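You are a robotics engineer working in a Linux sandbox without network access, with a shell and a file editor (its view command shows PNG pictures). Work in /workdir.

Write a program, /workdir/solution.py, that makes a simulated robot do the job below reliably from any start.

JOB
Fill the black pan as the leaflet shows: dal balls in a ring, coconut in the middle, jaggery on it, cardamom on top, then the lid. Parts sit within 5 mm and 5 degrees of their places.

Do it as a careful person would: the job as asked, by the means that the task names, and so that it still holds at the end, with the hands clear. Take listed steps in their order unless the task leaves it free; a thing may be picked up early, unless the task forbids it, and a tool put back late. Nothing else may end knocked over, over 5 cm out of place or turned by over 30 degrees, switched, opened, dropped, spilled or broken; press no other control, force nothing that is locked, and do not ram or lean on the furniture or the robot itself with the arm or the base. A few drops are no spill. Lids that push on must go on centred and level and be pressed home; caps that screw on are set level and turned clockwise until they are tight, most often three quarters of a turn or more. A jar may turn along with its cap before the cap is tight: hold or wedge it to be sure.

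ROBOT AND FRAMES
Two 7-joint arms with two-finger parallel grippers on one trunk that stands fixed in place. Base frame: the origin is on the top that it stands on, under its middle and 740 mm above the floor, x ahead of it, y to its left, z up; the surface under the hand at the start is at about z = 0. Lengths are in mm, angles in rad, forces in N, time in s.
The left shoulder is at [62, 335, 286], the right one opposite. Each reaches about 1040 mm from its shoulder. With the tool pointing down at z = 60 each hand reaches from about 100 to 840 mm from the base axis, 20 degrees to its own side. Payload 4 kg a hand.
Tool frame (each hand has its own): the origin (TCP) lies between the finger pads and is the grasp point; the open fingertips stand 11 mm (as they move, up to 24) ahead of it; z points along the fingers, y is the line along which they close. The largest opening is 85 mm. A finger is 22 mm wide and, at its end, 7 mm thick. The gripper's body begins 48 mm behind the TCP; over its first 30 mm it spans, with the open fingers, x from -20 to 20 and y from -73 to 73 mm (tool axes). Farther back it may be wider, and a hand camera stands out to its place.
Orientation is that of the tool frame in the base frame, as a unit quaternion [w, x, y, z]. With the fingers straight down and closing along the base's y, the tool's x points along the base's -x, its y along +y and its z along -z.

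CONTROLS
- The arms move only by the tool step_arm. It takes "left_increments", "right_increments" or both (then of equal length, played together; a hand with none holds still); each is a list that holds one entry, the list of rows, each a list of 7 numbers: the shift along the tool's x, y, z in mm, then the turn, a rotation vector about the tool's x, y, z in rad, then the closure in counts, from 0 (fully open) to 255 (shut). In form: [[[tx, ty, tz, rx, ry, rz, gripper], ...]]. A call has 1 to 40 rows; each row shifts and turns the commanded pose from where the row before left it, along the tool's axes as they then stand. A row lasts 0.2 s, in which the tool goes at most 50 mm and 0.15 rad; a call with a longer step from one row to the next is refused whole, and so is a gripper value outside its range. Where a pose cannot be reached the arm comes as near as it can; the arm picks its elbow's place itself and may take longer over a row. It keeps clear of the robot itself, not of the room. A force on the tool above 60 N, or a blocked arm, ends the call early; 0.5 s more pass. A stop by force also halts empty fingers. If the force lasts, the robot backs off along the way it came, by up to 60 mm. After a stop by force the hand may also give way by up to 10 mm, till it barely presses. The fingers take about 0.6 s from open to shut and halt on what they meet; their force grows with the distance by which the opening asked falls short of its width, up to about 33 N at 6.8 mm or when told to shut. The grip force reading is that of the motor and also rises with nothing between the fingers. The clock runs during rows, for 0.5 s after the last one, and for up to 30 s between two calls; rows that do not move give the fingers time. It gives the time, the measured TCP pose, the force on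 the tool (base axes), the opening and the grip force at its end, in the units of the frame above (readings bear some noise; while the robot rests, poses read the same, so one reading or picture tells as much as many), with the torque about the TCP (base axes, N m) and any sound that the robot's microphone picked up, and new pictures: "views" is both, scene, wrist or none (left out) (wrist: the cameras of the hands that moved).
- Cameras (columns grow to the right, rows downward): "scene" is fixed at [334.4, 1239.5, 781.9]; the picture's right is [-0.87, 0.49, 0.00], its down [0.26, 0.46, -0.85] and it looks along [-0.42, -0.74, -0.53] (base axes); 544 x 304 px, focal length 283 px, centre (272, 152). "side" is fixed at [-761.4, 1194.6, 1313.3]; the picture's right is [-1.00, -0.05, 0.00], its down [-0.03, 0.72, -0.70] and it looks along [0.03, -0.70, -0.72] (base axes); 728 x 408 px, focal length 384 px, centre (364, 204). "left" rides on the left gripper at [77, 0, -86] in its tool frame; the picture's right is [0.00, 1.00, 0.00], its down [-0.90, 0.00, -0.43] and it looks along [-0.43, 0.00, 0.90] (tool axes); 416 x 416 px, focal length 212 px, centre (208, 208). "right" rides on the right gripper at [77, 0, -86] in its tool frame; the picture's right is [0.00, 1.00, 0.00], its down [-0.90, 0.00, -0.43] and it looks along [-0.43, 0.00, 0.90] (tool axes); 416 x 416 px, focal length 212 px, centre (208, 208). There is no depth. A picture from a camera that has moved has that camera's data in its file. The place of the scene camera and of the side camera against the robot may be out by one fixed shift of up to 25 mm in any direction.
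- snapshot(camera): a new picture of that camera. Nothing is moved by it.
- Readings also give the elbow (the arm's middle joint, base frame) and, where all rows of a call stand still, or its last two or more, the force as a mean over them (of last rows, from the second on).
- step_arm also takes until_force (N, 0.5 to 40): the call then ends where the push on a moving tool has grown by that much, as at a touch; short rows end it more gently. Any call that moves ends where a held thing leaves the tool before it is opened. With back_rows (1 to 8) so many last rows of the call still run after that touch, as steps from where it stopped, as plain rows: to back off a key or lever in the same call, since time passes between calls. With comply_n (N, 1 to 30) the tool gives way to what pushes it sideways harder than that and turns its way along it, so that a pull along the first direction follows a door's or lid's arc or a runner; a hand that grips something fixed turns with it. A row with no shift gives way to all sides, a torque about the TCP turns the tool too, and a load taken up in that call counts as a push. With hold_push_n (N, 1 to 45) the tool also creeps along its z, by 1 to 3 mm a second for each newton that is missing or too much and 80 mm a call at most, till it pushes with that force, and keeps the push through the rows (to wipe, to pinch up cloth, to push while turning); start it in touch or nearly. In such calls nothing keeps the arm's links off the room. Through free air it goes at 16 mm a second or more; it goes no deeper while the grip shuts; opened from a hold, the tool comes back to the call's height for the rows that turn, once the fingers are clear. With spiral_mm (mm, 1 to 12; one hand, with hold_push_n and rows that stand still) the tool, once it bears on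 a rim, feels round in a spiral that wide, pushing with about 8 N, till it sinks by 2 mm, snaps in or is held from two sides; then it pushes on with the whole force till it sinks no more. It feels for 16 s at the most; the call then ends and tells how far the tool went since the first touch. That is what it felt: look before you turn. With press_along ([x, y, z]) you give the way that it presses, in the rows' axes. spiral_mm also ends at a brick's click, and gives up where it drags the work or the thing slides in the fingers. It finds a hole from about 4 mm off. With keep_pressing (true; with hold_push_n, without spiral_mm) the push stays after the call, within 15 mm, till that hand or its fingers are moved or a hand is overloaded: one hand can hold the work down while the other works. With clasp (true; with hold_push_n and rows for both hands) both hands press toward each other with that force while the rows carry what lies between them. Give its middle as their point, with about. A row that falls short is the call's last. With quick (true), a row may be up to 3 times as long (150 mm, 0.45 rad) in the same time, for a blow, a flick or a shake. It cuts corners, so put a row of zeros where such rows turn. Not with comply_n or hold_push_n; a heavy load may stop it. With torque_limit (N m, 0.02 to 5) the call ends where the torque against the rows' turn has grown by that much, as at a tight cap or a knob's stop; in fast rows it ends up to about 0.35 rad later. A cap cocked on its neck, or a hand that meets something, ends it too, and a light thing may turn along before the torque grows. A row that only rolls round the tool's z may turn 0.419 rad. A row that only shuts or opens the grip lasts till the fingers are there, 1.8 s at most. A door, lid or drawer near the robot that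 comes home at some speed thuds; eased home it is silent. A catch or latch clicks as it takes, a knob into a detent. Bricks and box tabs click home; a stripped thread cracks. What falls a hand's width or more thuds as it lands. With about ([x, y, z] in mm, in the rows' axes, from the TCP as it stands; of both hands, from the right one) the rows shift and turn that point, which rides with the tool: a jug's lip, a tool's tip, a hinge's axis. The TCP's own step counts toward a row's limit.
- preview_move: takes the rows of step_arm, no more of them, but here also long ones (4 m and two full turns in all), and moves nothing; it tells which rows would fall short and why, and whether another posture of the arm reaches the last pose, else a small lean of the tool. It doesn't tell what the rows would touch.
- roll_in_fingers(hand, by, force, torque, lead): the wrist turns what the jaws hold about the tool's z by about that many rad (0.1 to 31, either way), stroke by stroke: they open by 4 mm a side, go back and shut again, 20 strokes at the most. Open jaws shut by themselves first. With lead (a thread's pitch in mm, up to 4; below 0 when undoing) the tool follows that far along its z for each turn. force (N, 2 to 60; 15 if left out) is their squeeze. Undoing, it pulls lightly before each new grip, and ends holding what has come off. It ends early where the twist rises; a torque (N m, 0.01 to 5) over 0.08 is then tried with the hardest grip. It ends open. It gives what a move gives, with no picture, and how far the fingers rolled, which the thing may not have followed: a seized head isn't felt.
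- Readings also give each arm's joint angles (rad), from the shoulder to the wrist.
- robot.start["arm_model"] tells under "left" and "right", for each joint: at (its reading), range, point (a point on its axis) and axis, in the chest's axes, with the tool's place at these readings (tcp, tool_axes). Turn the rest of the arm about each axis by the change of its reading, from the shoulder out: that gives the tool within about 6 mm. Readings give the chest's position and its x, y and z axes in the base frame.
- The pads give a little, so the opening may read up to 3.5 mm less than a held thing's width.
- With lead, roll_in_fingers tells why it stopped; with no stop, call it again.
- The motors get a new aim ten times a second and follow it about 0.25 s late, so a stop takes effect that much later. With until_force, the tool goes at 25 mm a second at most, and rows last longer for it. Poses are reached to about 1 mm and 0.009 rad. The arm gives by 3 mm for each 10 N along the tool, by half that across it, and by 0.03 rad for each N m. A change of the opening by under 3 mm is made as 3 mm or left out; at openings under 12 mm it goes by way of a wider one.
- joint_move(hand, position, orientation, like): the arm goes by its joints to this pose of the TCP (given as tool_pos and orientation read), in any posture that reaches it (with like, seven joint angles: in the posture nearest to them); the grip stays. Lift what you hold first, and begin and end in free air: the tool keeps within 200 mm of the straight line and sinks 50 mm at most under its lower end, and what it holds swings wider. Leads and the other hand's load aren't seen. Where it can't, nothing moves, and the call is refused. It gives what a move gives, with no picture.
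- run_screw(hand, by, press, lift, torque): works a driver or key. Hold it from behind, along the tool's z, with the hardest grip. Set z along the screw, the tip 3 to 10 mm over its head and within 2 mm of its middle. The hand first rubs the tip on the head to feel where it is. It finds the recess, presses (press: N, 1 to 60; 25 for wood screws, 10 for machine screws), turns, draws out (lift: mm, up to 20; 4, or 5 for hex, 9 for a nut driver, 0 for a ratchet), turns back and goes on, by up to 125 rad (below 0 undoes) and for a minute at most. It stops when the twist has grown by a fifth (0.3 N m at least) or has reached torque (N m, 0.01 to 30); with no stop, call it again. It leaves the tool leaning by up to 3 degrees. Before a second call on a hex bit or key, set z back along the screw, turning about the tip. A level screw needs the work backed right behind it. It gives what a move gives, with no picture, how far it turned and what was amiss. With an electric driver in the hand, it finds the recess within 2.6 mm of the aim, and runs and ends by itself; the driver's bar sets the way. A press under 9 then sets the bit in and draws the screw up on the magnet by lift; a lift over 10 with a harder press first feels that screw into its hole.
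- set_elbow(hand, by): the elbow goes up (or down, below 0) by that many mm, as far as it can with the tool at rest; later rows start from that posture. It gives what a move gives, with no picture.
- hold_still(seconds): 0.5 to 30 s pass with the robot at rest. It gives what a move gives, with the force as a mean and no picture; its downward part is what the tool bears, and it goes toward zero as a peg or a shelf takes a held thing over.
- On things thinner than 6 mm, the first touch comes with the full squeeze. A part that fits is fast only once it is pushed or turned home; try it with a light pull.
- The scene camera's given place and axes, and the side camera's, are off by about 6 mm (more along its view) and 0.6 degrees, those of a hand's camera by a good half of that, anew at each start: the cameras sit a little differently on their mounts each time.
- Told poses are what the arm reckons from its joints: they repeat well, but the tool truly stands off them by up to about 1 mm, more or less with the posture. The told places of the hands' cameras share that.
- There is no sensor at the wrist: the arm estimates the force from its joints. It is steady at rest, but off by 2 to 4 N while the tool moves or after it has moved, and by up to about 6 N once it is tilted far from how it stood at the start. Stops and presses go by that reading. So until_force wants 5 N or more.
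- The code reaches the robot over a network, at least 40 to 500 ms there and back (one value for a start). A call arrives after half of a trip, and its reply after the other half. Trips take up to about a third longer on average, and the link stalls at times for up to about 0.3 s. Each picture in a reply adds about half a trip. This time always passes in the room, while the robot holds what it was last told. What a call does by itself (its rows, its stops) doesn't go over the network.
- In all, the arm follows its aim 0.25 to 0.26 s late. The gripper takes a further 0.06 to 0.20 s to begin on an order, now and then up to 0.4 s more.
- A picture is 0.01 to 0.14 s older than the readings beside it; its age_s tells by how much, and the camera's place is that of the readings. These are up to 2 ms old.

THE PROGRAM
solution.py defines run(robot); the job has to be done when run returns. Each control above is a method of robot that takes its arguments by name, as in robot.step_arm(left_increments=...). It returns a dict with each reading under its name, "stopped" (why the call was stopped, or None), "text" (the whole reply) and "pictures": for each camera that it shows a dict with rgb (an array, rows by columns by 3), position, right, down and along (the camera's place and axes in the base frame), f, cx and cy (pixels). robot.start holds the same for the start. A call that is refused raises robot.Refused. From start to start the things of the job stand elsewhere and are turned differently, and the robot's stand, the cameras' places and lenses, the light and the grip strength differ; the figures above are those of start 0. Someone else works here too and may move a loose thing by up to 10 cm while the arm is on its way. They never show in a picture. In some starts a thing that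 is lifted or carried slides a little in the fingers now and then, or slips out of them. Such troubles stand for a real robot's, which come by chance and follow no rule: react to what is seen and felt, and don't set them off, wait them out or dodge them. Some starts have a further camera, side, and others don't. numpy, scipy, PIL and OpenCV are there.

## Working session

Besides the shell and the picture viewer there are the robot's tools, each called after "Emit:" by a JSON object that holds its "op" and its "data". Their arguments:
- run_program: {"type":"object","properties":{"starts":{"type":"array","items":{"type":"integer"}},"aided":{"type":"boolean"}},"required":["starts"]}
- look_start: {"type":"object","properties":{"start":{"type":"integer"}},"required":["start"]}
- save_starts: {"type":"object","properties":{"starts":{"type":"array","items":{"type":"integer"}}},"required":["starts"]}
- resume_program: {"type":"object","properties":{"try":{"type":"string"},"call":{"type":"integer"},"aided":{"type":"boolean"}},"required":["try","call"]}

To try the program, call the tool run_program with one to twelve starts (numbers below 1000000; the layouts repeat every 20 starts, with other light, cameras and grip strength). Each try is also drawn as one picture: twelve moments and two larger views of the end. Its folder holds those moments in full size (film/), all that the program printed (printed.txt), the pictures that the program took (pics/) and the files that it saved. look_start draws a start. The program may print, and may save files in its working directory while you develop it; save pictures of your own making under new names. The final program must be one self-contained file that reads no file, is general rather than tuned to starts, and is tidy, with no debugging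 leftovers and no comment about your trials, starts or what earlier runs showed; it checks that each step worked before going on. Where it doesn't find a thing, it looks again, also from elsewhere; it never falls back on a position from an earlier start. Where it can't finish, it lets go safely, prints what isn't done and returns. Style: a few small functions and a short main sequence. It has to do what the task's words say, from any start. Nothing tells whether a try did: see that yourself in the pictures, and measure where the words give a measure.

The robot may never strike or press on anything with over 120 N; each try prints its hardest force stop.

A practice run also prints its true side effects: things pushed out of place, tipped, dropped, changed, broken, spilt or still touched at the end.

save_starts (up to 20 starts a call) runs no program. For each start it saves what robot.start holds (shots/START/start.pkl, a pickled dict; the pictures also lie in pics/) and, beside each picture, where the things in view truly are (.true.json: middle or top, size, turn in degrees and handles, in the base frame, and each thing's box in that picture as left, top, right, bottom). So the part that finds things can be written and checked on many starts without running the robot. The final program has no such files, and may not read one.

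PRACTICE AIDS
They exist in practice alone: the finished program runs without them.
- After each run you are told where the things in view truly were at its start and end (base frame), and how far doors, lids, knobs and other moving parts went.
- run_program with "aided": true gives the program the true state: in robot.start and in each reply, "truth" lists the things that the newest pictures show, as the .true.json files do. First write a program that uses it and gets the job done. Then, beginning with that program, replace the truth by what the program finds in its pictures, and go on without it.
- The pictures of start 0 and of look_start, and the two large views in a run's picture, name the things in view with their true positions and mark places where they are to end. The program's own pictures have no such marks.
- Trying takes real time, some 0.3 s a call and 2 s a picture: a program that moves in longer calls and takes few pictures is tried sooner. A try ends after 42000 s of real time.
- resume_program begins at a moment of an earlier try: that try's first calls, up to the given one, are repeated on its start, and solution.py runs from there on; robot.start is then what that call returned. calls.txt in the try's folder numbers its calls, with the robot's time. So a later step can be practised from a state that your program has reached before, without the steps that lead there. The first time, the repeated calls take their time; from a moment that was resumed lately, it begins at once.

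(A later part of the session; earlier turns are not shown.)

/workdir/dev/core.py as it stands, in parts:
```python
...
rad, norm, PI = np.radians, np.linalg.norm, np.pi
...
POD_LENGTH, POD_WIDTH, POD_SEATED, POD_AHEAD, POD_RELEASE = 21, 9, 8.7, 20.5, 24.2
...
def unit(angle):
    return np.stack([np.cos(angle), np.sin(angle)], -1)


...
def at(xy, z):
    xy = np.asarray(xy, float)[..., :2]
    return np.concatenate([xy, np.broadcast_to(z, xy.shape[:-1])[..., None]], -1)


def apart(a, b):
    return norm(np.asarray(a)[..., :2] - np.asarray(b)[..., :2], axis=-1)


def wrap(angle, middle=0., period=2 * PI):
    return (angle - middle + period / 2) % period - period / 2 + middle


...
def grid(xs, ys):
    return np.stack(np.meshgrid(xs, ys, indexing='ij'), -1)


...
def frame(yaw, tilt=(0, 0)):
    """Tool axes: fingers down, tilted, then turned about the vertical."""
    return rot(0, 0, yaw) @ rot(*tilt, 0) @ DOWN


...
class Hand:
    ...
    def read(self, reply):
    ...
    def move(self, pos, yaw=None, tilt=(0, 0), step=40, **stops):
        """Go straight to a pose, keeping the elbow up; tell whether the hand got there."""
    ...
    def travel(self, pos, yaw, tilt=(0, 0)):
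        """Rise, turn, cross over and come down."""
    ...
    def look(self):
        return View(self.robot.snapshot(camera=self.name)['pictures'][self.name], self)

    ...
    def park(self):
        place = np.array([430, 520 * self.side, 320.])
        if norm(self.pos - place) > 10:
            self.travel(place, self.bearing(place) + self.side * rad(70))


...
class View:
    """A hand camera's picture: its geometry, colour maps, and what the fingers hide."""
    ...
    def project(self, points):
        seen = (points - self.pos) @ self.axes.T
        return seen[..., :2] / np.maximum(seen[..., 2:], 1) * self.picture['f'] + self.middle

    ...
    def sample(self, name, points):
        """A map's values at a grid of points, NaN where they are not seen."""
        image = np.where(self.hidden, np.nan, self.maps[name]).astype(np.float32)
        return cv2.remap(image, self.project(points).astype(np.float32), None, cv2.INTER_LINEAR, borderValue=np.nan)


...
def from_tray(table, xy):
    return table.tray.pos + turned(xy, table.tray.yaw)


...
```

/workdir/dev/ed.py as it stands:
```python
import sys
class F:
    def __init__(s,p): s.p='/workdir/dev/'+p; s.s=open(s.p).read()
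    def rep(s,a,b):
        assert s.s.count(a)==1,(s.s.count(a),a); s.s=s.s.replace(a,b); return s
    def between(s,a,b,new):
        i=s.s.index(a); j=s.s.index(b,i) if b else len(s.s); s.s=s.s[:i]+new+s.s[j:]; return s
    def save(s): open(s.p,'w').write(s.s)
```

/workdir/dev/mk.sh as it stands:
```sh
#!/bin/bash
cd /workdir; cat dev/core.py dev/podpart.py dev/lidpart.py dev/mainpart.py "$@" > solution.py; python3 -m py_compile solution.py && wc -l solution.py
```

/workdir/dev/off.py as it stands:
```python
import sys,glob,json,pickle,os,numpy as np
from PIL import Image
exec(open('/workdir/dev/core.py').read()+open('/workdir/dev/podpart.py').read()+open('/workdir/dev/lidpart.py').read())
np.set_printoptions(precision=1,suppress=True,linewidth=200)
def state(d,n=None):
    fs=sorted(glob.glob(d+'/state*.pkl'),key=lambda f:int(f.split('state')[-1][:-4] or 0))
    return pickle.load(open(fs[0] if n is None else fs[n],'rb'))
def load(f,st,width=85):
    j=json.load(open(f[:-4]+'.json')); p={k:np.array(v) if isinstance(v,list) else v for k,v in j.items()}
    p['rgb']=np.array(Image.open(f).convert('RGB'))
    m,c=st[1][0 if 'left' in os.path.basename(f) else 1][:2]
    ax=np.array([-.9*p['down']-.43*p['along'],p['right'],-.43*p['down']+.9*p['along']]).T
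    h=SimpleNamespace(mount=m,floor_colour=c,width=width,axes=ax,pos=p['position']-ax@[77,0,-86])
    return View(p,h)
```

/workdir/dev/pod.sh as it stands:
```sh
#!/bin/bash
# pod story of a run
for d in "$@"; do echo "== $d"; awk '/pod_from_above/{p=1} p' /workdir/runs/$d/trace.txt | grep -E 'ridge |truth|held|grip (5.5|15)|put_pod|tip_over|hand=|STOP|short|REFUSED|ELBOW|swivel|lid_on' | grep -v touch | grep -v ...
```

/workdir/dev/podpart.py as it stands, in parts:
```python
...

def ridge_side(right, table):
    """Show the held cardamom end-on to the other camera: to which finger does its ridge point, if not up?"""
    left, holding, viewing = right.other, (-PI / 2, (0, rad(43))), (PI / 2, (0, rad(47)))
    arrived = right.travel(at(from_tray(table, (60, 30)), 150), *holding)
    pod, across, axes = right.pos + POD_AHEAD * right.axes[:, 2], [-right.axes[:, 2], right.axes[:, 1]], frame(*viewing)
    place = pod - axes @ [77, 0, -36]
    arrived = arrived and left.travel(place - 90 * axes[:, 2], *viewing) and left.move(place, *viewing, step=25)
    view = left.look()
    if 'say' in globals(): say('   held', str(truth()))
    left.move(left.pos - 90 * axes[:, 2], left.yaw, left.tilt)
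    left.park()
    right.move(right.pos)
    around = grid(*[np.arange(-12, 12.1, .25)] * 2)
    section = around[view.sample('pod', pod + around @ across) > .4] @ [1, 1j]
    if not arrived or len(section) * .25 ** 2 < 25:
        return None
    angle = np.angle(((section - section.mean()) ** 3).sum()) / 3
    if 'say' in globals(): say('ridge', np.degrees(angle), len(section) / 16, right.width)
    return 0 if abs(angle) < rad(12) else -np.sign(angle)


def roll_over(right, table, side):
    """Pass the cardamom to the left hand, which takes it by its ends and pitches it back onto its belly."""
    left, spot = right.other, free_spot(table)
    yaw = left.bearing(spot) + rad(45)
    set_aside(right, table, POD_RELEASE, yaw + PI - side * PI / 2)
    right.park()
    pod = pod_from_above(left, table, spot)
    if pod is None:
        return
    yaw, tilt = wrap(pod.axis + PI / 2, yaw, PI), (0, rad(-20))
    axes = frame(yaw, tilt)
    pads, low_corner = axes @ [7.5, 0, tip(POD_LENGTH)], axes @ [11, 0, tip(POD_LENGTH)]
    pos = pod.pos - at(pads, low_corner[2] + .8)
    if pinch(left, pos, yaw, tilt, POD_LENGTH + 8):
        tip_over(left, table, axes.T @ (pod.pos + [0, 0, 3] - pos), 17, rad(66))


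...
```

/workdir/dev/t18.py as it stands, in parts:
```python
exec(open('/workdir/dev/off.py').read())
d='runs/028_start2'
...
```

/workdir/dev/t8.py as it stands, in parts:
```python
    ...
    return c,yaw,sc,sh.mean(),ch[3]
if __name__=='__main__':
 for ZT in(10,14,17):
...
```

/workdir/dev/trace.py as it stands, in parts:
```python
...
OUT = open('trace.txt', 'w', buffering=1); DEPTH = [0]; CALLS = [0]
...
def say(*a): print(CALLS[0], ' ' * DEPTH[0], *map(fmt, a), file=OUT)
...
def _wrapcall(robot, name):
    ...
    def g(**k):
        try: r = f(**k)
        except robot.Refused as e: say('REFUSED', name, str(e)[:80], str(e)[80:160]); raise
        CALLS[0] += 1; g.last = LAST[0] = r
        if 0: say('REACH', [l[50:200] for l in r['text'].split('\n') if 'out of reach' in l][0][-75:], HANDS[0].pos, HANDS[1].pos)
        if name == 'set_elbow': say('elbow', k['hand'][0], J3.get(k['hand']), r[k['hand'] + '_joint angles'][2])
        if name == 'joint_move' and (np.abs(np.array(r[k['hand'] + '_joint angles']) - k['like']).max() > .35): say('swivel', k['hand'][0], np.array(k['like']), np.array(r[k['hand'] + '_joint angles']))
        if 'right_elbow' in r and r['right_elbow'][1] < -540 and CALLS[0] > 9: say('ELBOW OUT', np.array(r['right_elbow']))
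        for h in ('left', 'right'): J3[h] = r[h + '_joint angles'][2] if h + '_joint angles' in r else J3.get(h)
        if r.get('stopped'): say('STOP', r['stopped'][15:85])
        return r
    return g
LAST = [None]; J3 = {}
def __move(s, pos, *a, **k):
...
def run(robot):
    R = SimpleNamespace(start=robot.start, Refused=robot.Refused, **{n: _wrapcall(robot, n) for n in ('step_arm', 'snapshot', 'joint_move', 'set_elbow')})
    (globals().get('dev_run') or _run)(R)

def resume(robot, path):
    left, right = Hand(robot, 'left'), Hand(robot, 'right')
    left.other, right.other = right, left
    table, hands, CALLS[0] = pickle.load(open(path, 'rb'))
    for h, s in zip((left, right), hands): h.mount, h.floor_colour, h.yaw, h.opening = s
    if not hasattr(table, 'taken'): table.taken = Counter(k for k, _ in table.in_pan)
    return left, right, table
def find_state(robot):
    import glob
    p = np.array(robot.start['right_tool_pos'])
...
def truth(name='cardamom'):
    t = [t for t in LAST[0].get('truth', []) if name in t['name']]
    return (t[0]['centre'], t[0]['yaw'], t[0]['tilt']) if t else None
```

Emit:
{"op": "run_program", "data": {"starts": [10,13], "aided": true}}

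```text
start 10: the program ran to its end; ended at 982 s after 502 calls; force stops 0; side effects: none; picture: runs/030_start10/film.png
truly, at the start (base frame, mm): black puran pan middle [411.0, 124.0, 25.0], turned -90.0 degrees; dal ball middle [283.0, -110.0, 21.0], turned 90.0 degrees; dal ball middle [283.0, -185.0, 21.0], turned 140.0 degrees; dal ball middle [358.0, -110.0, 21.0], turned -170.0 degrees; dal ball middle [358.0, -185.0, 21.0], turned -120.0 degrees; dal ball middle [433.0, -110.0, 21.0], turned -70.0 degrees; dal ball middle [433.0, -185.0, 21.0], turned -20.0 degrees; coconut cake middle [423.0, -285.0, 14.0], turned 90.0 degrees; jaggery block middle [336.0, -262.0, 15.0], turned 90.0 degrees; large cardamom middle [267.0, -347.0, 8.0], turned -90.0 degrees; glass lid middle [366.0, 379.0, 34.0], turned -90.0 degrees; ingredient tray middle [358.0, -210.0, 9.0], turned -90.0 degrees; puran leaflet middle [651.0, -41.0, 133.0], turned -90.0 degrees; orange t-shirt middle [378.0, -518.0, 36.0], its own corners (two of the hem, then the upper outer ends) [[373.0, -439.0, 5.0], [381.0, -511.0, 5.0], [279.0, -567.0, 5.0], [454.0, -463.0, 5.0]], the middle of its top edge [355.0, -602.0, 9.0], 21% lying open; washing basket middle [368.0, -515.0, 40.0], turned -180.0 degrees
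truly, at the end (base frame, mm): black puran pan middle [411.0, 124.0, 25.0], turned -90.0 degrees; dal ball middle [434.0, 123.0, 22.0], turned 116.0 degrees; dal ball middle [316.0, 55.0, 22.0], turned -158.0 degrees; dal ball middle [313.0, 123.0, 22.0], turned -145.0 degrees; dal ball middle [377.0, 21.0, 22.0], turned -168.0 degrees; dal ball middle [376.0, 158.0, 22.0], turned -153.0 degrees; dal ball middle [436.0, 55.0, 22.0], turned -16.0 degrees; coconut cake middle [373.0, 89.0, 15.0], turned 135.0 degrees; jaggery block middle [375.0, 88.0, 36.0], turned 129.0 degrees; glass lid middle [378.0, 88.0, 76.0], turned -90.0 degrees; orange t-shirt middle [378.0, -518.0, 36.0], its own corners (two of the hem, then the upper outer ends) [[373.0, -439.0, 5.0], [381.0, -511.0, 5.0], [279.0, -567.0, 5.0], [454.0, -463.0, 5.0]], the middle of its top edge [355.0, -602.0, 9.0], 21% lying open; washing basket middle [368.0, -515.0, 40.0], turned -180.0 degrees; red napkin middle [393.0, 629.0, 15.0], its own corners [[360.0, 600.0, 1.0], [303.0, 659.0, 7.0], [362.0, 690.0, 3.0], [485.0, 533.0, 1.0]], 33% lying open; ingredient tray middle [360.0, -211.0, 9.0], turned -89.0 degrees

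start 13: the program ran to its end; ended at 1222 s after 570 calls; force stops 0; side effects: none; picture: runs/030_start13/film.png
truly, at the start (base frame, mm): black puran pan middle [408.0, -7.0, 25.0], turned -92.0 degrees; dal ball middle [283.0, -260.0, 21.0], turned 90.0 degrees; dal ball middle [283.0, -335.0, 21.0], turned 140.0 degrees; dal ball middle [358.0, -260.0, 21.0], turned -170.0 degrees; dal ball middle [358.0, -335.0, 21.0], turned -120.0 degrees; dal ball middle [433.0, -260.0, 21.0], turned -70.0 degrees; dal ball middle [433.0, -335.0, 21.0], turned -20.0 degrees; coconut cake middle [423.0, -435.0, 14.0], turned 90.0 degrees; jaggery block middle [336.0, -412.0, 15.0], turned 90.0 degrees; large cardamom middle [249.0, -525.0, 4.0], turned 100.0 degrees; glass lid middle [373.0, 250.0, 34.0], turned -92.0 degrees; puran leaflet middle [641.0, -181.0, 133.0], turned -92.0 degrees; ingredient tray middle [358.0, -360.0, 9.0], turned -90.0 degrees; orange t-shirt middle [377.0, -668.0, 36.0], its own corners (two of the hem, then the upper outer ends) [[373.0, -589.0, 5.0], [381.0, -661.0, 5.0], [279.0, -717.0, 5.0], [454.0, -613.0, 5.0]], the middle of its top edge [355.0, -752.0, 9.0], 21% lying open; washing basket middle [368.0, -665.0, 40.0], turned 180.0 degrees
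truly, at the end (base frame, mm): black puran pan middle [408.0, -7.0, 25.0], turned -92.0 degrees; dal ball middle [375.0, 29.0, 22.0], turned 42.0 degrees; dal ball middle [312.0, -74.0, 22.0], turned 18.0 degrees; dal ball middle [432.0, -9.0, 22.0], turned -102.0 degrees; dal ball middle [369.0, -108.0, 22.0], turned -143.0 degrees; dal ball middle [432.0, -80.0, 22.0], turned -35.0 degrees; dal ball middle [313.0, -5.0, 22.0], turned -17.0 degrees; coconut cake middle [372.0, -41.0, 15.0], turned -179.0 degrees; jaggery block middle [369.0, -40.0, 36.0], turned 167.0 degrees; glass lid middle [373.0, -42.0, 76.0], turned -93.0 degrees; red napkin middle [393.0, 479.0, 15.0], its own corners [[360.0, 449.0, 1.0], [303.0, 509.0, 7.0], [362.0, 540.0, 3.0], [485.0, 383.0, 1.0]], 33% lying open; orange t-shirt middle [377.0, -668.0, 36.0], its own corners (two of the hem, then the upper outer ends) [[373.0, -589.0, 5.0], [381.0, -661.0, 5.0], [279.0, -717.0, 5.0], [454.0, -613.0, 5.0]], the middle of its top edge [355.0, -752.0, 9.0], 21% lying open; washing basket middle [368.0, -665.0, 40.0], turned 180.0 degrees; ingredient tray middle [358.0, -361.0, 9.0], turned -90.0 degrees
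```

```bash
cd /workdir && dev/pod.sh 030_start10 030_start13; for d in 030_start10 030_start13; do grep -c elbow runs/$d/trace.txt; grep -E "ELBOW|swivel|REFUSED|blocked" runs/$d/trace.txt | head -5| cut -c1-150; grep "   pan" runs/$d/trace.txt | tail -1; done
```

```text
== 030_start10
truth ([267, -347, 8], -90, 114)|plan L [ 267.7 -342.7 3.4] op29 F c21|short L [ 267.7 -342.7 27.4] [-0.6 0.1 2.5] {'until_force': 6}|grip 15 19.60 19.60
truth ([400, -99, 8], 69, 114)|plan R [ 401.7 -100.1 3.4] op17 T c0|grip 5.50 8.00 19.80|held ([419, -167, 136], 94, 88)|ridge 45.15 49.31 8.00
truth ([396, -100, 8], -7, 115)|grip 15 19.60 19.00|tip_over
truth ([398, -294, 8], -62, 0)|plan R [ 398.7 -295.1 3.4] op17 T c0|grip 5.50 8.00 23.50|held ([420, -167, 134], 0, 43)|ridge -12.19 44.31 8.00
truth ([399, -101, 8], 173, 0)|grip 15 19.60 20.60|tip_over
truth ([401, -292, 8], 120, 114)|plan R [ 402.3 -293.9 3.4] op17 T c0|grip 5.50 8.00 20.20|held ([419, -168, 135], -86, 88)|ridge 41.74 42.12 8.00
truth ([395, -103, 8], 173, 114)|grip 15 19.60 20.40|tip_over
truth ([402, -291, 8], 113, 0)|plan R [ 402.8 -292.8 3.4] op17 T c0|grip 5.50 8.00 24.10|held ([419, -168, 135], -179, 43)|ridge -10.13 44.94 8.00|grip 15 14.80 0.10|put_pod (R T) -> True
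truth ([378, 87, 51], -90, 0)|plan R [380.1 85.8 47.6] op17 T c0|grip 5.50 8.00 25.00|grip 15 14.80 0.00|put_pod (R T) -> True
truth ([374, 87, 51], -90, 0)|lid_on_pan (L T) -> <pos=[377.8 87.1 42.5] grown=-0.49 quality=0.82>|
== 030_start13
truth ([249, -525, 4], 100, 180)|plan R [ 249.7 -527.1 -0.8] op28 F c11|grip 15 19.50 12.10|STOP 2 (right hand): the held thing left the tool; the commanded pose is no
truth ([251, -522, 4], 100, 114)|plan R [ 251.4 -525.8 -0.8] op28 F c18|grip 15 19.50 10.80
truth ([399, -251, 8], 83, 114)|plan R [ 399.8 -252.8 3.4] op17 T c0|grip 5.50 8.00 19.20|held ([420, -318, 138], 91, 90)|ridge 35.22 54.12 8.00
truth ([395, -252, 8], -15, 114)|grip 15 19.50 12.20|swivel l [1. 1. 0. 0.7 0. 1.4 0.1] [ 1.1 1.1 -0.2 0.6 0.3 1.5 1.1]|STOP and): the held thing left the tool; the commanded pose is now the meas|tip_over
truth ([401, -246, 8], 67, 114)|plan R [ 401.5 -247.8 3.4] op17 T c0|grip 5.50 9.20 14.60|held ([418, -317, 136], 93, 89)|ridge 40.19 55.69 8.00
truth ([395, -253, 8], -15, 114)|grip 15 19.50 11.10|tip_over
truth ([400, -443, 8], -72, 0)|plan R [ 400.2 -444.8 3.4] op17 T c0|grip 5.50 8.50 8.10|held ([419, -319, 136], -2, 43)|ridge -13.77 54.56 8.50
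truth ([399, -255, 8], 165, 0)|grip 15 19.50 11.80|tip_over
truth ([399, -445, 8], 114, 114)|plan R [ 399.8 -447.9 3.4] op17 T c0|grip 5.50 8.50 6.40|held ([419, -320, 134], -89, 90)|ridge 40.79 46.62 8.00
truth ([396, -256, 8], 165, 114)|grip 15 19.50 11.00|tip_over
truth ([398, -446, 8], 113, 0)|plan R [ 398.5 -448.2 3.4] op17 T c0|grip 5.50 8.50 17.50|held ([419, -320, 136], -180, 43)|ridge -0.15 55.69 8.50|grip 15 15.20 0.10|put_pod (R T) -> True
truth ([371, -42, 51], -92, 0)|lid_on_pan (L T) -> <pos=[372.8 -42.7 42.5] grown=-0.45 quality=0.79>|
7
498   pan_under_lid (T) -> [374.8  88.7]
10
321    swivel l [1.  1.  0.  0.7 0.  1.4 0.1] [ 1.1  1.1 -0.2  0.6  0.3  1.5  1.1]
565   pan_under_lid (T) -> [370.9 -41.3]
```

```bash
cd /workdir && cat > dev/t19.py <<'EOF'
exec(open('/workdir/dev/off.py').read())
import re
def samples(dirs):
    out=[]
    for d in dirs:
        st=state(d); tr=open(d+'/trace.txt').read()
        labs=re.findall(r'held \(\[.*\], (\S+), (\d+)\)',tr) or re.findall(r'ridge_side.*\n.*truth \(\[.*\], (\S+), (\d+)\)',tr)
        rd=re.findall(r'ridge (\S+) (\S+) (\S+)',tr)
        k=0
        for f in sorted(glob.glob(d+'/pics/*left.png')):
            j=json.load(open(f[:-4]+'.json'))
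            A=frame(PI/2,(0,rad(47)))
            if np.dot(A@[-.43,0,.9],j['along'])<.99 or j['position'][2]>230 or abs(j['right'][0]-A[0,1])>.1: continue
            v=load(f,st); 
            pod=np.array(j['position'])+A@[0,0,50]
            H=frame(-PI/2,(0,rad(43)))
            out.append(SimpleNamespace(view=v,pod=pod,across=np.array([-H[:,2],H[:,1]]),lab=labs[k] if k<len(labs) else ('?','?'),rd=rd[k],d=d)); k+=1
    return out
if __name__=='__main__':
    S=samples(sys.argv[1:]); tiles=[]
    around=grid(np.arange(12,-12.1,-.2),np.arange(-12,12.1,.2))
    for s in S:
        px=s.view.project(s.pod+around@s.across).astype(np.float32)
        rgb=cv2.remap(s.view.picture['rgb'],px,None,cv2.INTER_LINEAR)
        rgb=(255*(rgb/255.)**.6).astype(np.uint8)
        g=np.nan_to_num(s.view.sample('green',s.pod+around@s.across)); p=np.nan_to_num(s.view.sample('pod',s.pod+around@s.across))
        col=np.concatenate([rgb]+[np.repeat((np.clip(m,0,1)*255).astype(np.uint8)[...,None],3,2) for m in (g/g.max(),p)]).copy()
        cv2.putText(col,f'{s.lab[0][:-2]},{s.lab[1]} {float(s.rd[0]):.0f}',(2,12),0,.42,(255,255,0),1); tiles.append(col)
    n=13; tiles+= [tiles[0]*0]*(-len(tiles)%n if len(tiles)>n else 0)
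    Image.fromarray(np.concatenate([np.concatenate(tiles[i:i+n],1) for i in range(0,len(tiles),n)])).save('v/s.png')
EOF
python3 dev/t19.py runs/028_start2 runs/030_start10 runs/030_start13 runs/028_start10
```

```text
(no output)
```

View /workdir/v/s.png

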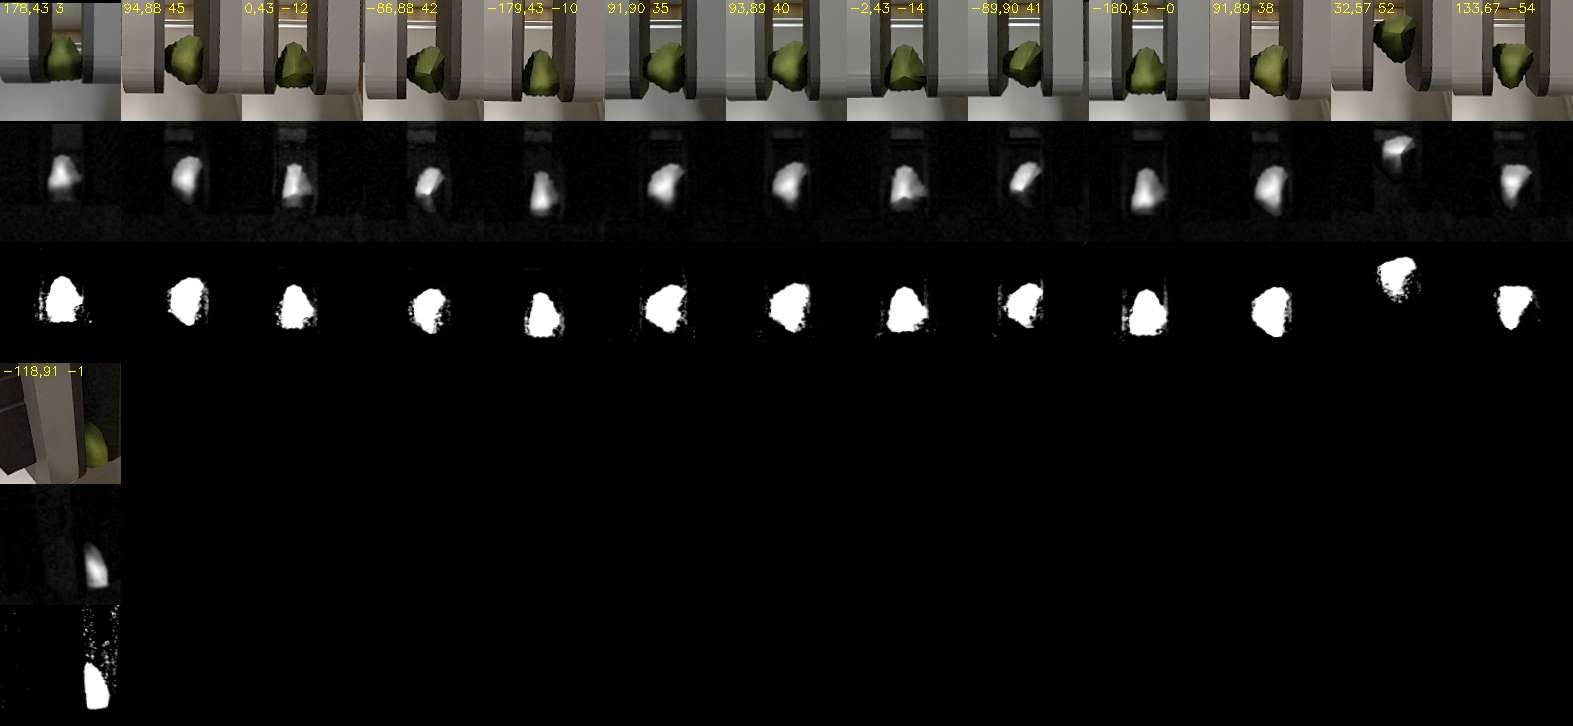

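```bash
cd /workdir && cat dev/t16.py | head -8; cat > dev/t20.py <<'EOF'
__name__='x'
exec(open('/workdir/dev/t19.py').read())
S=samples(sys.argv[1:])
around=grid(*[np.arange(-12,12.1,.25)]*2)
for s in S:
    m=(s.view.sample('pod',s.pod+around@s.across)>.4).astype(np.uint8)
    m=cv2.morphologyEx(m,cv2.MORPH_OPEN,cv2.getStructuringElement(cv2.MORPH_ELLIPSE,(7,7)))
    n,l,stt,_=cv2.connectedComponentsWithStats(m)
    z=around[l==1+stt[1:,4].argmax()]@[1,1j]; z=z-z.mean()
    top=z[z.real>z.real.max()-2.5]; bot=z[z.real<z.real.min()+2.5]
    print(s.lab,s.rd[2],'old',s.rd[0],'new %.0f'%np.degrees(np.angle((z**3).sum())/3),'str %.2f'%(abs((z**3).sum())/(abs(z)**3).sum()),'area %.0f'%(len(z)/16),'topx %.1f botx %.1f'%(top.imag.mean(),bot.imag.mean()),'ratio %.2f'%(len(bot)/len(top)),'h %.1f w %.1f'%(np.ptp(z.real),np.ptp(z.imag)))
EOF
python3 dev/t20.py runs/028_start2 runs/030_start10 runs/030_start13 runs/028_start10; ls runs/*/v.pkl
```

```text
exec(open('/workdir/dev/off.py').read())
ims=[]
for d in sys.argv[1:]:
  if not os.path.exists(d+'/v.pkl'): continue
  for g in pickle.load(open(d+'/v.pkl','rb')):
    h=SimpleNamespace(mount=g['mount'],floor_colour=g['col'],width=85,axes=g['laxes'],pos=g['lpos'])
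    v=View(g['pic'],h); pod=g['pos']+20.5*g['axes'][:,2]
    around=grid(*[np.arange(-14,14.1,.1)]*2); P=pod+around@[g['axes'][:,2],g['axes'][:,1]]
('178.0', '43') 8.00 old 2.89 new -14 str 0.16 area 49 topx -0.0 botx -0.3 ratio 1.25 h 9.2 w 7.2
('94.0', '88') 8.00 old 45.15 new 45 str 0.24 area 48 topx 0.6 botx 0.0 ratio 0.71 h 9.5 w 6.8
('0.0', '43') 8.00 old -12.19 new -16 str 0.30 area 43 topx -0.2 botx -0.4 ratio 1.38 h 8.8 w 6.8
('-86.0', '88') 8.00 old 41.74 new 49 str 0.27 area 40 topx 0.5 botx -0.0 ratio 0.65 h 9.0 w 6.2
('-179.0', '43') 8.00 old -10.13 new -15 str 0.30 area 43 topx -0.3 botx -0.4 ratio 1.43 h 9.0 w 6.5
('91.0', '90') 8.00 old 35.22 new 38 str 0.34 area 52 topx 1.0 botx 0.2 ratio 0.70 h 9.5 w 8.0
('93.0', '89') 8.00 old 40.19 new 42 str 0.31 area 53 topx 0.9 botx 0.2 ratio 0.58 h 9.8 w 7.5
('-2.0', '43') 8.50 old -13.77 new -16 str 0.28 area 52 topx -0.2 botx -0.5 ratio 1.58 h 9.0 w 8.0
('-89.0', '90') 8.00 old 40.79 new 43 str 0.30 area 41 topx 0.8 botx -0.2 ratio 0.54 h 8.8 w 7.0
('-180.0', '43') 8.50 old -0.15 new -14 str 0.26 area 52 topx -0.1 botx -0.5 ratio 1.38 h 9.0 w 7.5
('91.0', '89') 7.60 old 38.39 new 37 str 0.30 area 55 topx 0.6 botx 0.4 ratio 0.84 h 9.8 w 7.2
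('32.0', '57') 8.80 old 51.86 new 57 str 0.38 area 36 topx 0.6 botx -0.5 ratio 0.50 h 7.8 w 7.0
('133.0', '67') 9.20 old -54.16 new -54 str 0.38 area 42 topx 0.5 botx -0.6 ratio 0.50 h 8.5 w 7.0
('-118.0', '91') 7.60 old -0.87 new -20 str 0.21 area 36 topx -0.8 botx 0.4 ratio 1.63 h 9.2 w 5.0
runs/024_start33/v.pkl
runs/024_start36/v.pkl
runs/025_start36/v.pkl
runs/026_start36/v.pkl
```

```bash
cd /workdir && cat > dev/t20.py <<'EOF'
__name__='x'
exec(open('/workdir/dev/t19.py').read())
S=samples(sys.argv[1:])
for d in glob.glob('runs/*/v.pkl'):
  for g in pickle.load(open(d,'rb')):
    h=SimpleNamespace(mount=g['mount'],floor_colour=g['col'],width=85,axes=g['laxes'],pos=g['lpos'])
    S.append(SimpleNamespace(view=View(g['pic'],h),pod=g['pos']+20.5*g['axes'][:,2],across=np.array([-g['axes'][:,2],g['axes'][:,1]]),lab=str([g[k] for k in g if k in('truth','t')])[-22:],rd=[0,0,g.get('width',g.get('w'))]))
around=grid(*[np.arange(-12,12.1,.25)]*2)
for s in S:
  out=[]
  for th,sg in ((.4,0),(.3,2)):
    m=np.nan_to_num(s.view.sample('pod',s.pod+around@s.across))
    if sg: m=cv2.GaussianBlur(m,(0,0),sg)
    m=cv2.morphologyEx((m>th).astype(np.uint8),cv2.MORPH_OPEN,cv2.getStructuringElement(cv2.MORPH_ELLIPSE,(9,9)))
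    n,l,stt,_=cv2.connectedComponentsWithStats(m)
    if n<2: continue
    p=around[l==1+stt[1:,4].argmax()]
    up,plus,down,minus=[(d>d.max()-2.3).sum() for d in (p@unit(np.arange(4)*PI/2).T).T]
    out.append('a%.0f v%.2f s%.2f'%(len(p)/16,np.log(down/up),np.log(minus/plus)))
  print(s.lab,s.rd[2],*out)
EOF
python3 dev/t20.py runs/028_start2 runs/030_start10 runs/030_start13 runs/028_start10 | tr -d "'()[]"
```

```text
178.0, 43 8.00 a49 v0.24 s0.58 a59 v0.43 s-0.11
94.0, 88 8.00 a47 v-0.34 s-0.09 a57 v-0.43 s0.13
0.0, 43 8.00 a42 v0.37 s0.45 a50 v0.41 s0.29
-86.0, 88 8.00 a40 v-0.31 s0.18 a48 v-0.30 s-0.04
-179.0, 43 8.00 a42 v0.37 s0.43 a51 v0.49 s0.42
91.0, 90 8.00 a52 v-0.30 s-0.19 a61 v-0.15 s-0.25
93.0, 89 8.00 a52 v-0.43 s0.00 a62 v-0.28 s-0.23
-2.0, 43 8.50 a52 v0.33 s0.51 a60 v0.49 s0.41
-89.0, 90 8.00 a40 v-0.31 s0.02 a49 v-0.27 s-0.08
-180.0, 43 8.50 a52 v0.48 s0.30 a64 v0.59 s-0.33
91.0, 89 7.60 a54 v-0.17 s-0.27 a63 v-0.18 s-0.27
32.0, 57 8.80 a36 v-0.54 s0.29 a46 v-0.50 s0.29
133.0, 67 9.20 a42 v-0.69 s0.40 a49 v-0.74 s0.55
-118.0, 91 7.60 a35 v0.31 s0.31 a41 v0.30 s0.30
.0, 137.0, 60.0, 74 9.4 a52 v-0.81 s0.98 a60 v-0.76 s0.86
.0, 137.0, 87.0, 88 7.9 a47 v-0.60 s1.27 a56 v-0.39 s1.09
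.0, 137.0, 87.0, 88 7.9 a48 v-0.20 s1.10 a58 v-0.10 s0.96
.0, 138.0, 88.0, 89 7.6 a47 v-0.49 s1.07 a56 v-0.39 s0.94
.0, 136.0, 90.0, 90 7.2 a37 v-0.53 s1.07 a45 v-0.41 s0.96
.0, 137.0, 87.0, 88 7.6 a54 v-0.10 s1.06 a63 v-0.22 s0.82
.0, 138.0, 87.0, 88 7.2 a40 v-0.49 s0.97 a50 v-0.30 s0.89
.0, 140.0, 92.0, 91 7.6 a34 v-0.48 s1.18 a49 v-0.52 s0.91
0, 134.0, 100.0, 95 7.6 a50 v0.06 s0.74 a60 v0.22 s0.35
.0, 136.0, 86.0, 88 7.6 a42 v-0.25 s1.14 a52 v-0.19 s0.89
0, 134.0, 104.0, 97 8.3 a56 v0.40 s0.51 a68 v0.38 s0.45
0, 135.0, 101.0, 95 7.6 a49 v0.27 s0.73 a58 v0.32 s0.51
0, 134.0, 105.0, 97 7.9 a48 v0.25 s0.83 a59 v0.33 s0.55
.0, 136.0, 0.0, 137 8.3 a44 v-0.72 s0.51 a52 v-0.71 s0.32
, 133.0, 178.0, 137 8.3 a45 v-0.65 s0.31 a53 v-0.62 s-0.06
0, 131.0, 134.0, 98 7.6 a76 v0.29 s-0.67 a87 v0.11 s-0.56
```

```bash
cd /workdir && cat > dev/t21.py <<'EOF'
__name__='x'
exec(open('/workdir/dev/t19.py').read())
def allsamples(dirs):
  S=samples(dirs)
  for d in sorted(glob.glob('runs/*/v.pkl')):
    for g in pickle.load(open(d,'rb')):
      h=SimpleNamespace(mount=g['mount'],floor_colour=g['col'],width=85,axes=g['laxes'],pos=g['lpos'])
      t=[g[k] for k in g if k in('truth','t')][0]
      S.append(SimpleNamespace(view=View(g['pic'],h),pod=g['pos']+20.5*g['axes'][:,2],across=np.array([-g['axes'][:,2],g['axes'][:,1]]),lab=(str(t[-2]),str(t[-1])),rd=[0,0,g.get('width',g.get('w'))],d=d))
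  return S
if len(sys.argv)>1 and sys.argv[1]=='show':
  S=allsamples(['runs/028_start2','runs/030_start10','runs/030_start13'])
  S=[s for s in S if s.lab[1] in('43','95','97','98')]+[S[1],S[5]]
  around=grid(np.arange(8,-8.1,-.08),np.arange(-8,8.1,.08)); tiles=[]
  for s in S:
    px=s.view.project(s.pod+around@s.across).astype(np.float32)
    rgb=cv2.remap(s.view.picture['rgb'],px,None,cv2.INTER_LINEAR)
    col=np.clip(255*(rgb/140.)**.5,0,255).astype(np.uint8).copy()
    cv2.putText(col,f'{s.lab[0][:-2]},{s.lab[1]}',(2,12),0,.42,(255,255,0),1); tiles.append(col)
  n=6; tiles+= [tiles[0]*0]*(-len(tiles)%n)
  Image.fromarray(np.concatenate([np.concatenate(tiles[i:i+n],1) for i in range(0,len(tiles),n)])).save('v/s.png')
EOF
python3 dev/t21.py show
```

```text
(no output)
```

View /workdir/v/s.png

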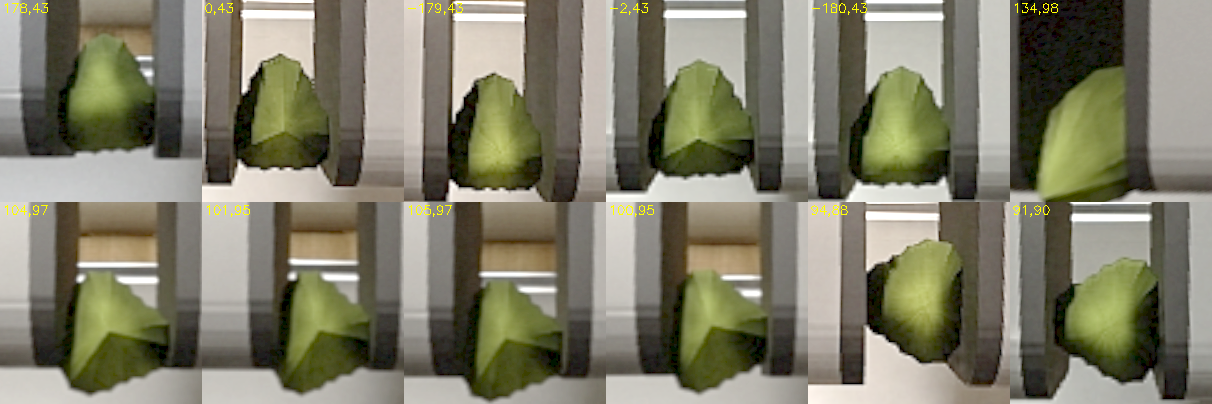

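```bash
cd /workdir && cat > dev/t22.py <<'EOF'
exec(open('/workdir/dev/t21.py').read())
S=allsamples(sys.argv[1:])
span=np.arange(-12,12.1,.2); around=grid(span,span)
for s in S:
    v=s.view
    m=np.nan_to_num(v.sample('pod',s.pod+around@s.across))
    m=cv2.GaussianBlur(m,(0,0),3)>.45
    if m.sum()<300: print(s.lab,'none'); continue
    mid=np.median(around[m],0)
    xs=np.arange(-2.2,2.3,.2); dn=np.arange(1,9,.1)
    prof=v.sample('dark',s.pod+(mid+grid(-dn,xs))@s.across)
    fall=prof[:-6]-prof[6:]
    depth=dn[3+fall.argmax(0)]
    c,b,a=np.polyfit(xs,depth,2)
    print(s.lab[0][:-2],s.lab[1],s.rd[2],'area %.0f'%(m.sum()*.04),'slope %.2f curv %.2f depth %.1f fall %.2f'%(-b,-c,a,np.median(fall.max(0))),'rms %.2f'%np.std(depth-np.polyval([c,b,a],xs)))
EOF
python3 dev/t22.py runs/028_start2 runs/030_start10 runs/030_start13 runs/028_start10
```

```text
178 43 8.00 area 52 slope 0.05 curv -0.01 depth 4.2 fall 2.01 rms 0.07
94 88 8.00 area 50 slope -0.31 curv 0.11 depth 5.3 fall 2.18 rms 0.17
0 43 8.00 area 45 slope -0.01 curv -0.00 depth 4.0 fall 2.16 rms 0.08
-86 88 8.00 area 42 slope -0.29 curv 0.17 depth 5.1 fall 2.11 rms 0.07
-179 43 8.00 area 45 slope -0.00 curv -0.00 depth 3.9 fall 2.07 rms 0.08
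91 90 8.00 area 54 slope -0.38 curv 0.14 depth 5.1 fall 2.16 rms 0.08
93 89 8.00 area 56 slope -0.35 curv 0.17 depth 5.3 fall 2.15 rms 0.10
-2 43 8.50 area 54 slope 0.06 curv -0.01 depth 4.0 fall 2.28 rms 0.05
-89 90 8.00 area 43 slope -0.35 curv 0.16 depth 4.8 fall 2.35 rms 0.09
-180 43 8.50 area 56 slope 0.00 curv -0.01 depth 4.1 fall 2.07 rms 0.07
91 89 7.60 area 56 slope -0.32 curv 0.17 depth 5.4 fall 2.00 rms 0.08
32 57 8.80 area 39 slope -0.25 curv 0.27 depth 6.2 fall 2.63 rms 0.08
133 67 9.20 area 44 slope 0.29 curv 0.40 depth 5.6 fall 2.16 rms 0.17
-118 91 7.60 area 36 slope 0.28 curv -0.02 depth 4.2 fall 0.55 rms 0.29
0 137 8.3 area 46 slope -0.09 curv 0.41 depth 5.4 fall 1.54 rms 0.18
178 137 8.3 area 47 slope -0.13 curv 0.41 depth 5.1 fall 1.45 rms 0.15
134 98 7.6 area 79 slope 0.27 curv 0.13 depth 5.7 fall 1.85 rms 0.09
104 97 8.3 area 61 slope 0.30 curv 0.09 depth 4.3 fall 1.96 rms 0.08
101 95 7.6 area 51 slope 0.37 curv 0.07 depth 4.3 fall 1.76 rms 0.11
105 97 7.9 area 52 slope 0.34 curv 0.06 depth 4.4 fall 1.78 rms 0.10
60 74 9.4 area 54 slope -0.21 curv 0.34 depth 6.5 fall 2.12 rms 0.15
87 88 7.9 area 50 slope 0.44 curv 0.02 depth 5.6 fall 2.27 rms 0.32
87 88 7.9 area 52 slope 0.33 curv 0.17 depth 5.5 fall 2.18 rms 0.10
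88 89 7.6 area 49 slope 0.44 curv 0.02 depth 6.0 fall 2.49 rms 0.44
90 90 7.2 area 39 slope 0.51 curv -0.01 depth 5.6 fall 2.32 rms 0.30
87 88 7.6 area 56 slope 0.33 curv 0.18 depth 5.7 fall 2.19 rms 0.10
87 88 7.2 area 44 slope 0.42 curv 0.11 depth 5.7 fall 2.33 rms 0.23
92 91 7.6 area 41 slope 0.19 curv 0.20 depth 6.6 fall 2.57 rms 0.09
100 95 7.6 area 53 slope 0.32 curv 0.14 depth 4.7 fall 1.86 rms 0.10
86 88 7.6 area 45 slope 0.37 curv 0.21 depth 5.3 fall 2.07 rms 0.12
```

```bash
cd /workdir && cat > /tmp/e3.py <<'EOF'
import sys; sys.path.insert(0,'/workdir/dev')
from ed import F
f=F('podpart.py')
f.between("def ridge_side(","def roll_over(",'''def view_end_on(right, table):
    """Show the held cardamom to the other camera: the picture, and the place and axes of its cross-section."""
    left, holding, viewing = right.other, (-PI / 2, (0, rad(43))), (PI / 2, (0, rad(47)))
    arrived = right.travel(at(from_tray(table, (60, 30)), 150), *holding)
    middle, across = right.pos + POD_AHEAD * right.axes[:, 2], right.axes.T[[2, 1]]
    place, back = middle - frame(*viewing) @ [77, 0, -36], frame(*viewing) @ [0, 0, -90]
    arrived = arrived and left.travel(place + back, *viewing) and left.move(place, *viewing, step=25)
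    view = left.look() if arrived else None
    if 'say' in globals(): say('   held', str(truth()))
    left.move(left.pos + back, left.yaw, left.tilt)
    left.park()
    right.move(right.pos)
    return view, middle, across


def ridge_side(right, table):
    """0 if the held cardamom's flat belly is down; else the finger that its ridge points to; None if unseen."""
    view, middle, across = view_end_on(right, table)
    if view is None:
        return None
    around = grid(*[np.arange(-12, 12.1, .2)] * 2)
    section = around[cv2.GaussianBlur(np.nan_to_num(view.sample('pod', middle + around @ across)), (0, 0), 3) > .45]
    if not 25 < len(section) * .2 ** 2 < 75:
        return None
    depths, sideways = np.arange(1, 9, .1), np.arange(-2.2, 2.3, .2)
    profile = np.nan_to_num(view.sample('dark', middle + (np.median(section, 0) + grid(depths, sideways)) @ across))
    bend, slope, _ = np.polyfit(sideways, depths[(profile[:-6] - profile[6:]).argmax(0)], 2)
    if 'say' in globals(): say('ridge', -slope, -bend, len(section) / 25, right.width)
    return 0 if abs(slope) < .14 and abs(bend) < .1 else -np.sign(slope)


''')
f.save()
f=F('trace.py')
f.rep("        if r.get('stopped'): say(","        tr = r.get('truth') or []\n        for t in tr: SEEN[t['name']] = t\n        b = [t for t in tr if 'dal ball' in t['name']]\n        if len(b) == 6: SEEN['balls'] = b\n        if r.get('stopped'): say(")
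f.rep("LAST = [None];","SEEN = {}; LAST = [None];")
f.rep("    (globals().get('dev_run') or _run)(R)\n","""    (globals().get('dev_run') or _run)(R)
    if 'black puran pan' in SEEN and 'balls' in SEEN:
        p = SEEN['black puran pan']; h = rad(p['yaw'] + 135); c = np.array(p['centre'][:2]) - 49.5 * unit(h)
        ring = c + 69 * unit(h - rad(15) + np.arange(6) * PI / 3)
        B = np.array([b['centre'] for b in SEEN['balls']])
        o = 'balls ' + ' '.join('%.1f' % apart(B, q).min() for q in ring) + ' z%d t%d' % (B[:, 2].max(), max(b['tilt'] for b in SEEN['balls']))
        for n in ('coconut cake', 'jaggery block', 'large cardamom', 'glass lid'):
            t = SEEN.get(n)
            if t: o += ' | %s %.1f z%d t%d' % (n.split()[n[0] in 'lg'][:3], apart(t['centre'], c), t['centre'][2], t['tilt']) + (' y%d' % wrap(t['yaw'] - p['yaw'], 0, 180) if n[0] in 'lg' else '')
        print('SCORE', o, file=OUT)
""")
f.save()
EOF
python3 /tmp/e3.py && dev/mk.sh dev/trace.py; ls runs/030_start13 | grep -v pkl
```

```text
1148 solution.py
calls.txt
film
film.png
pics
printed.txt
solution.py
trace.txt
```

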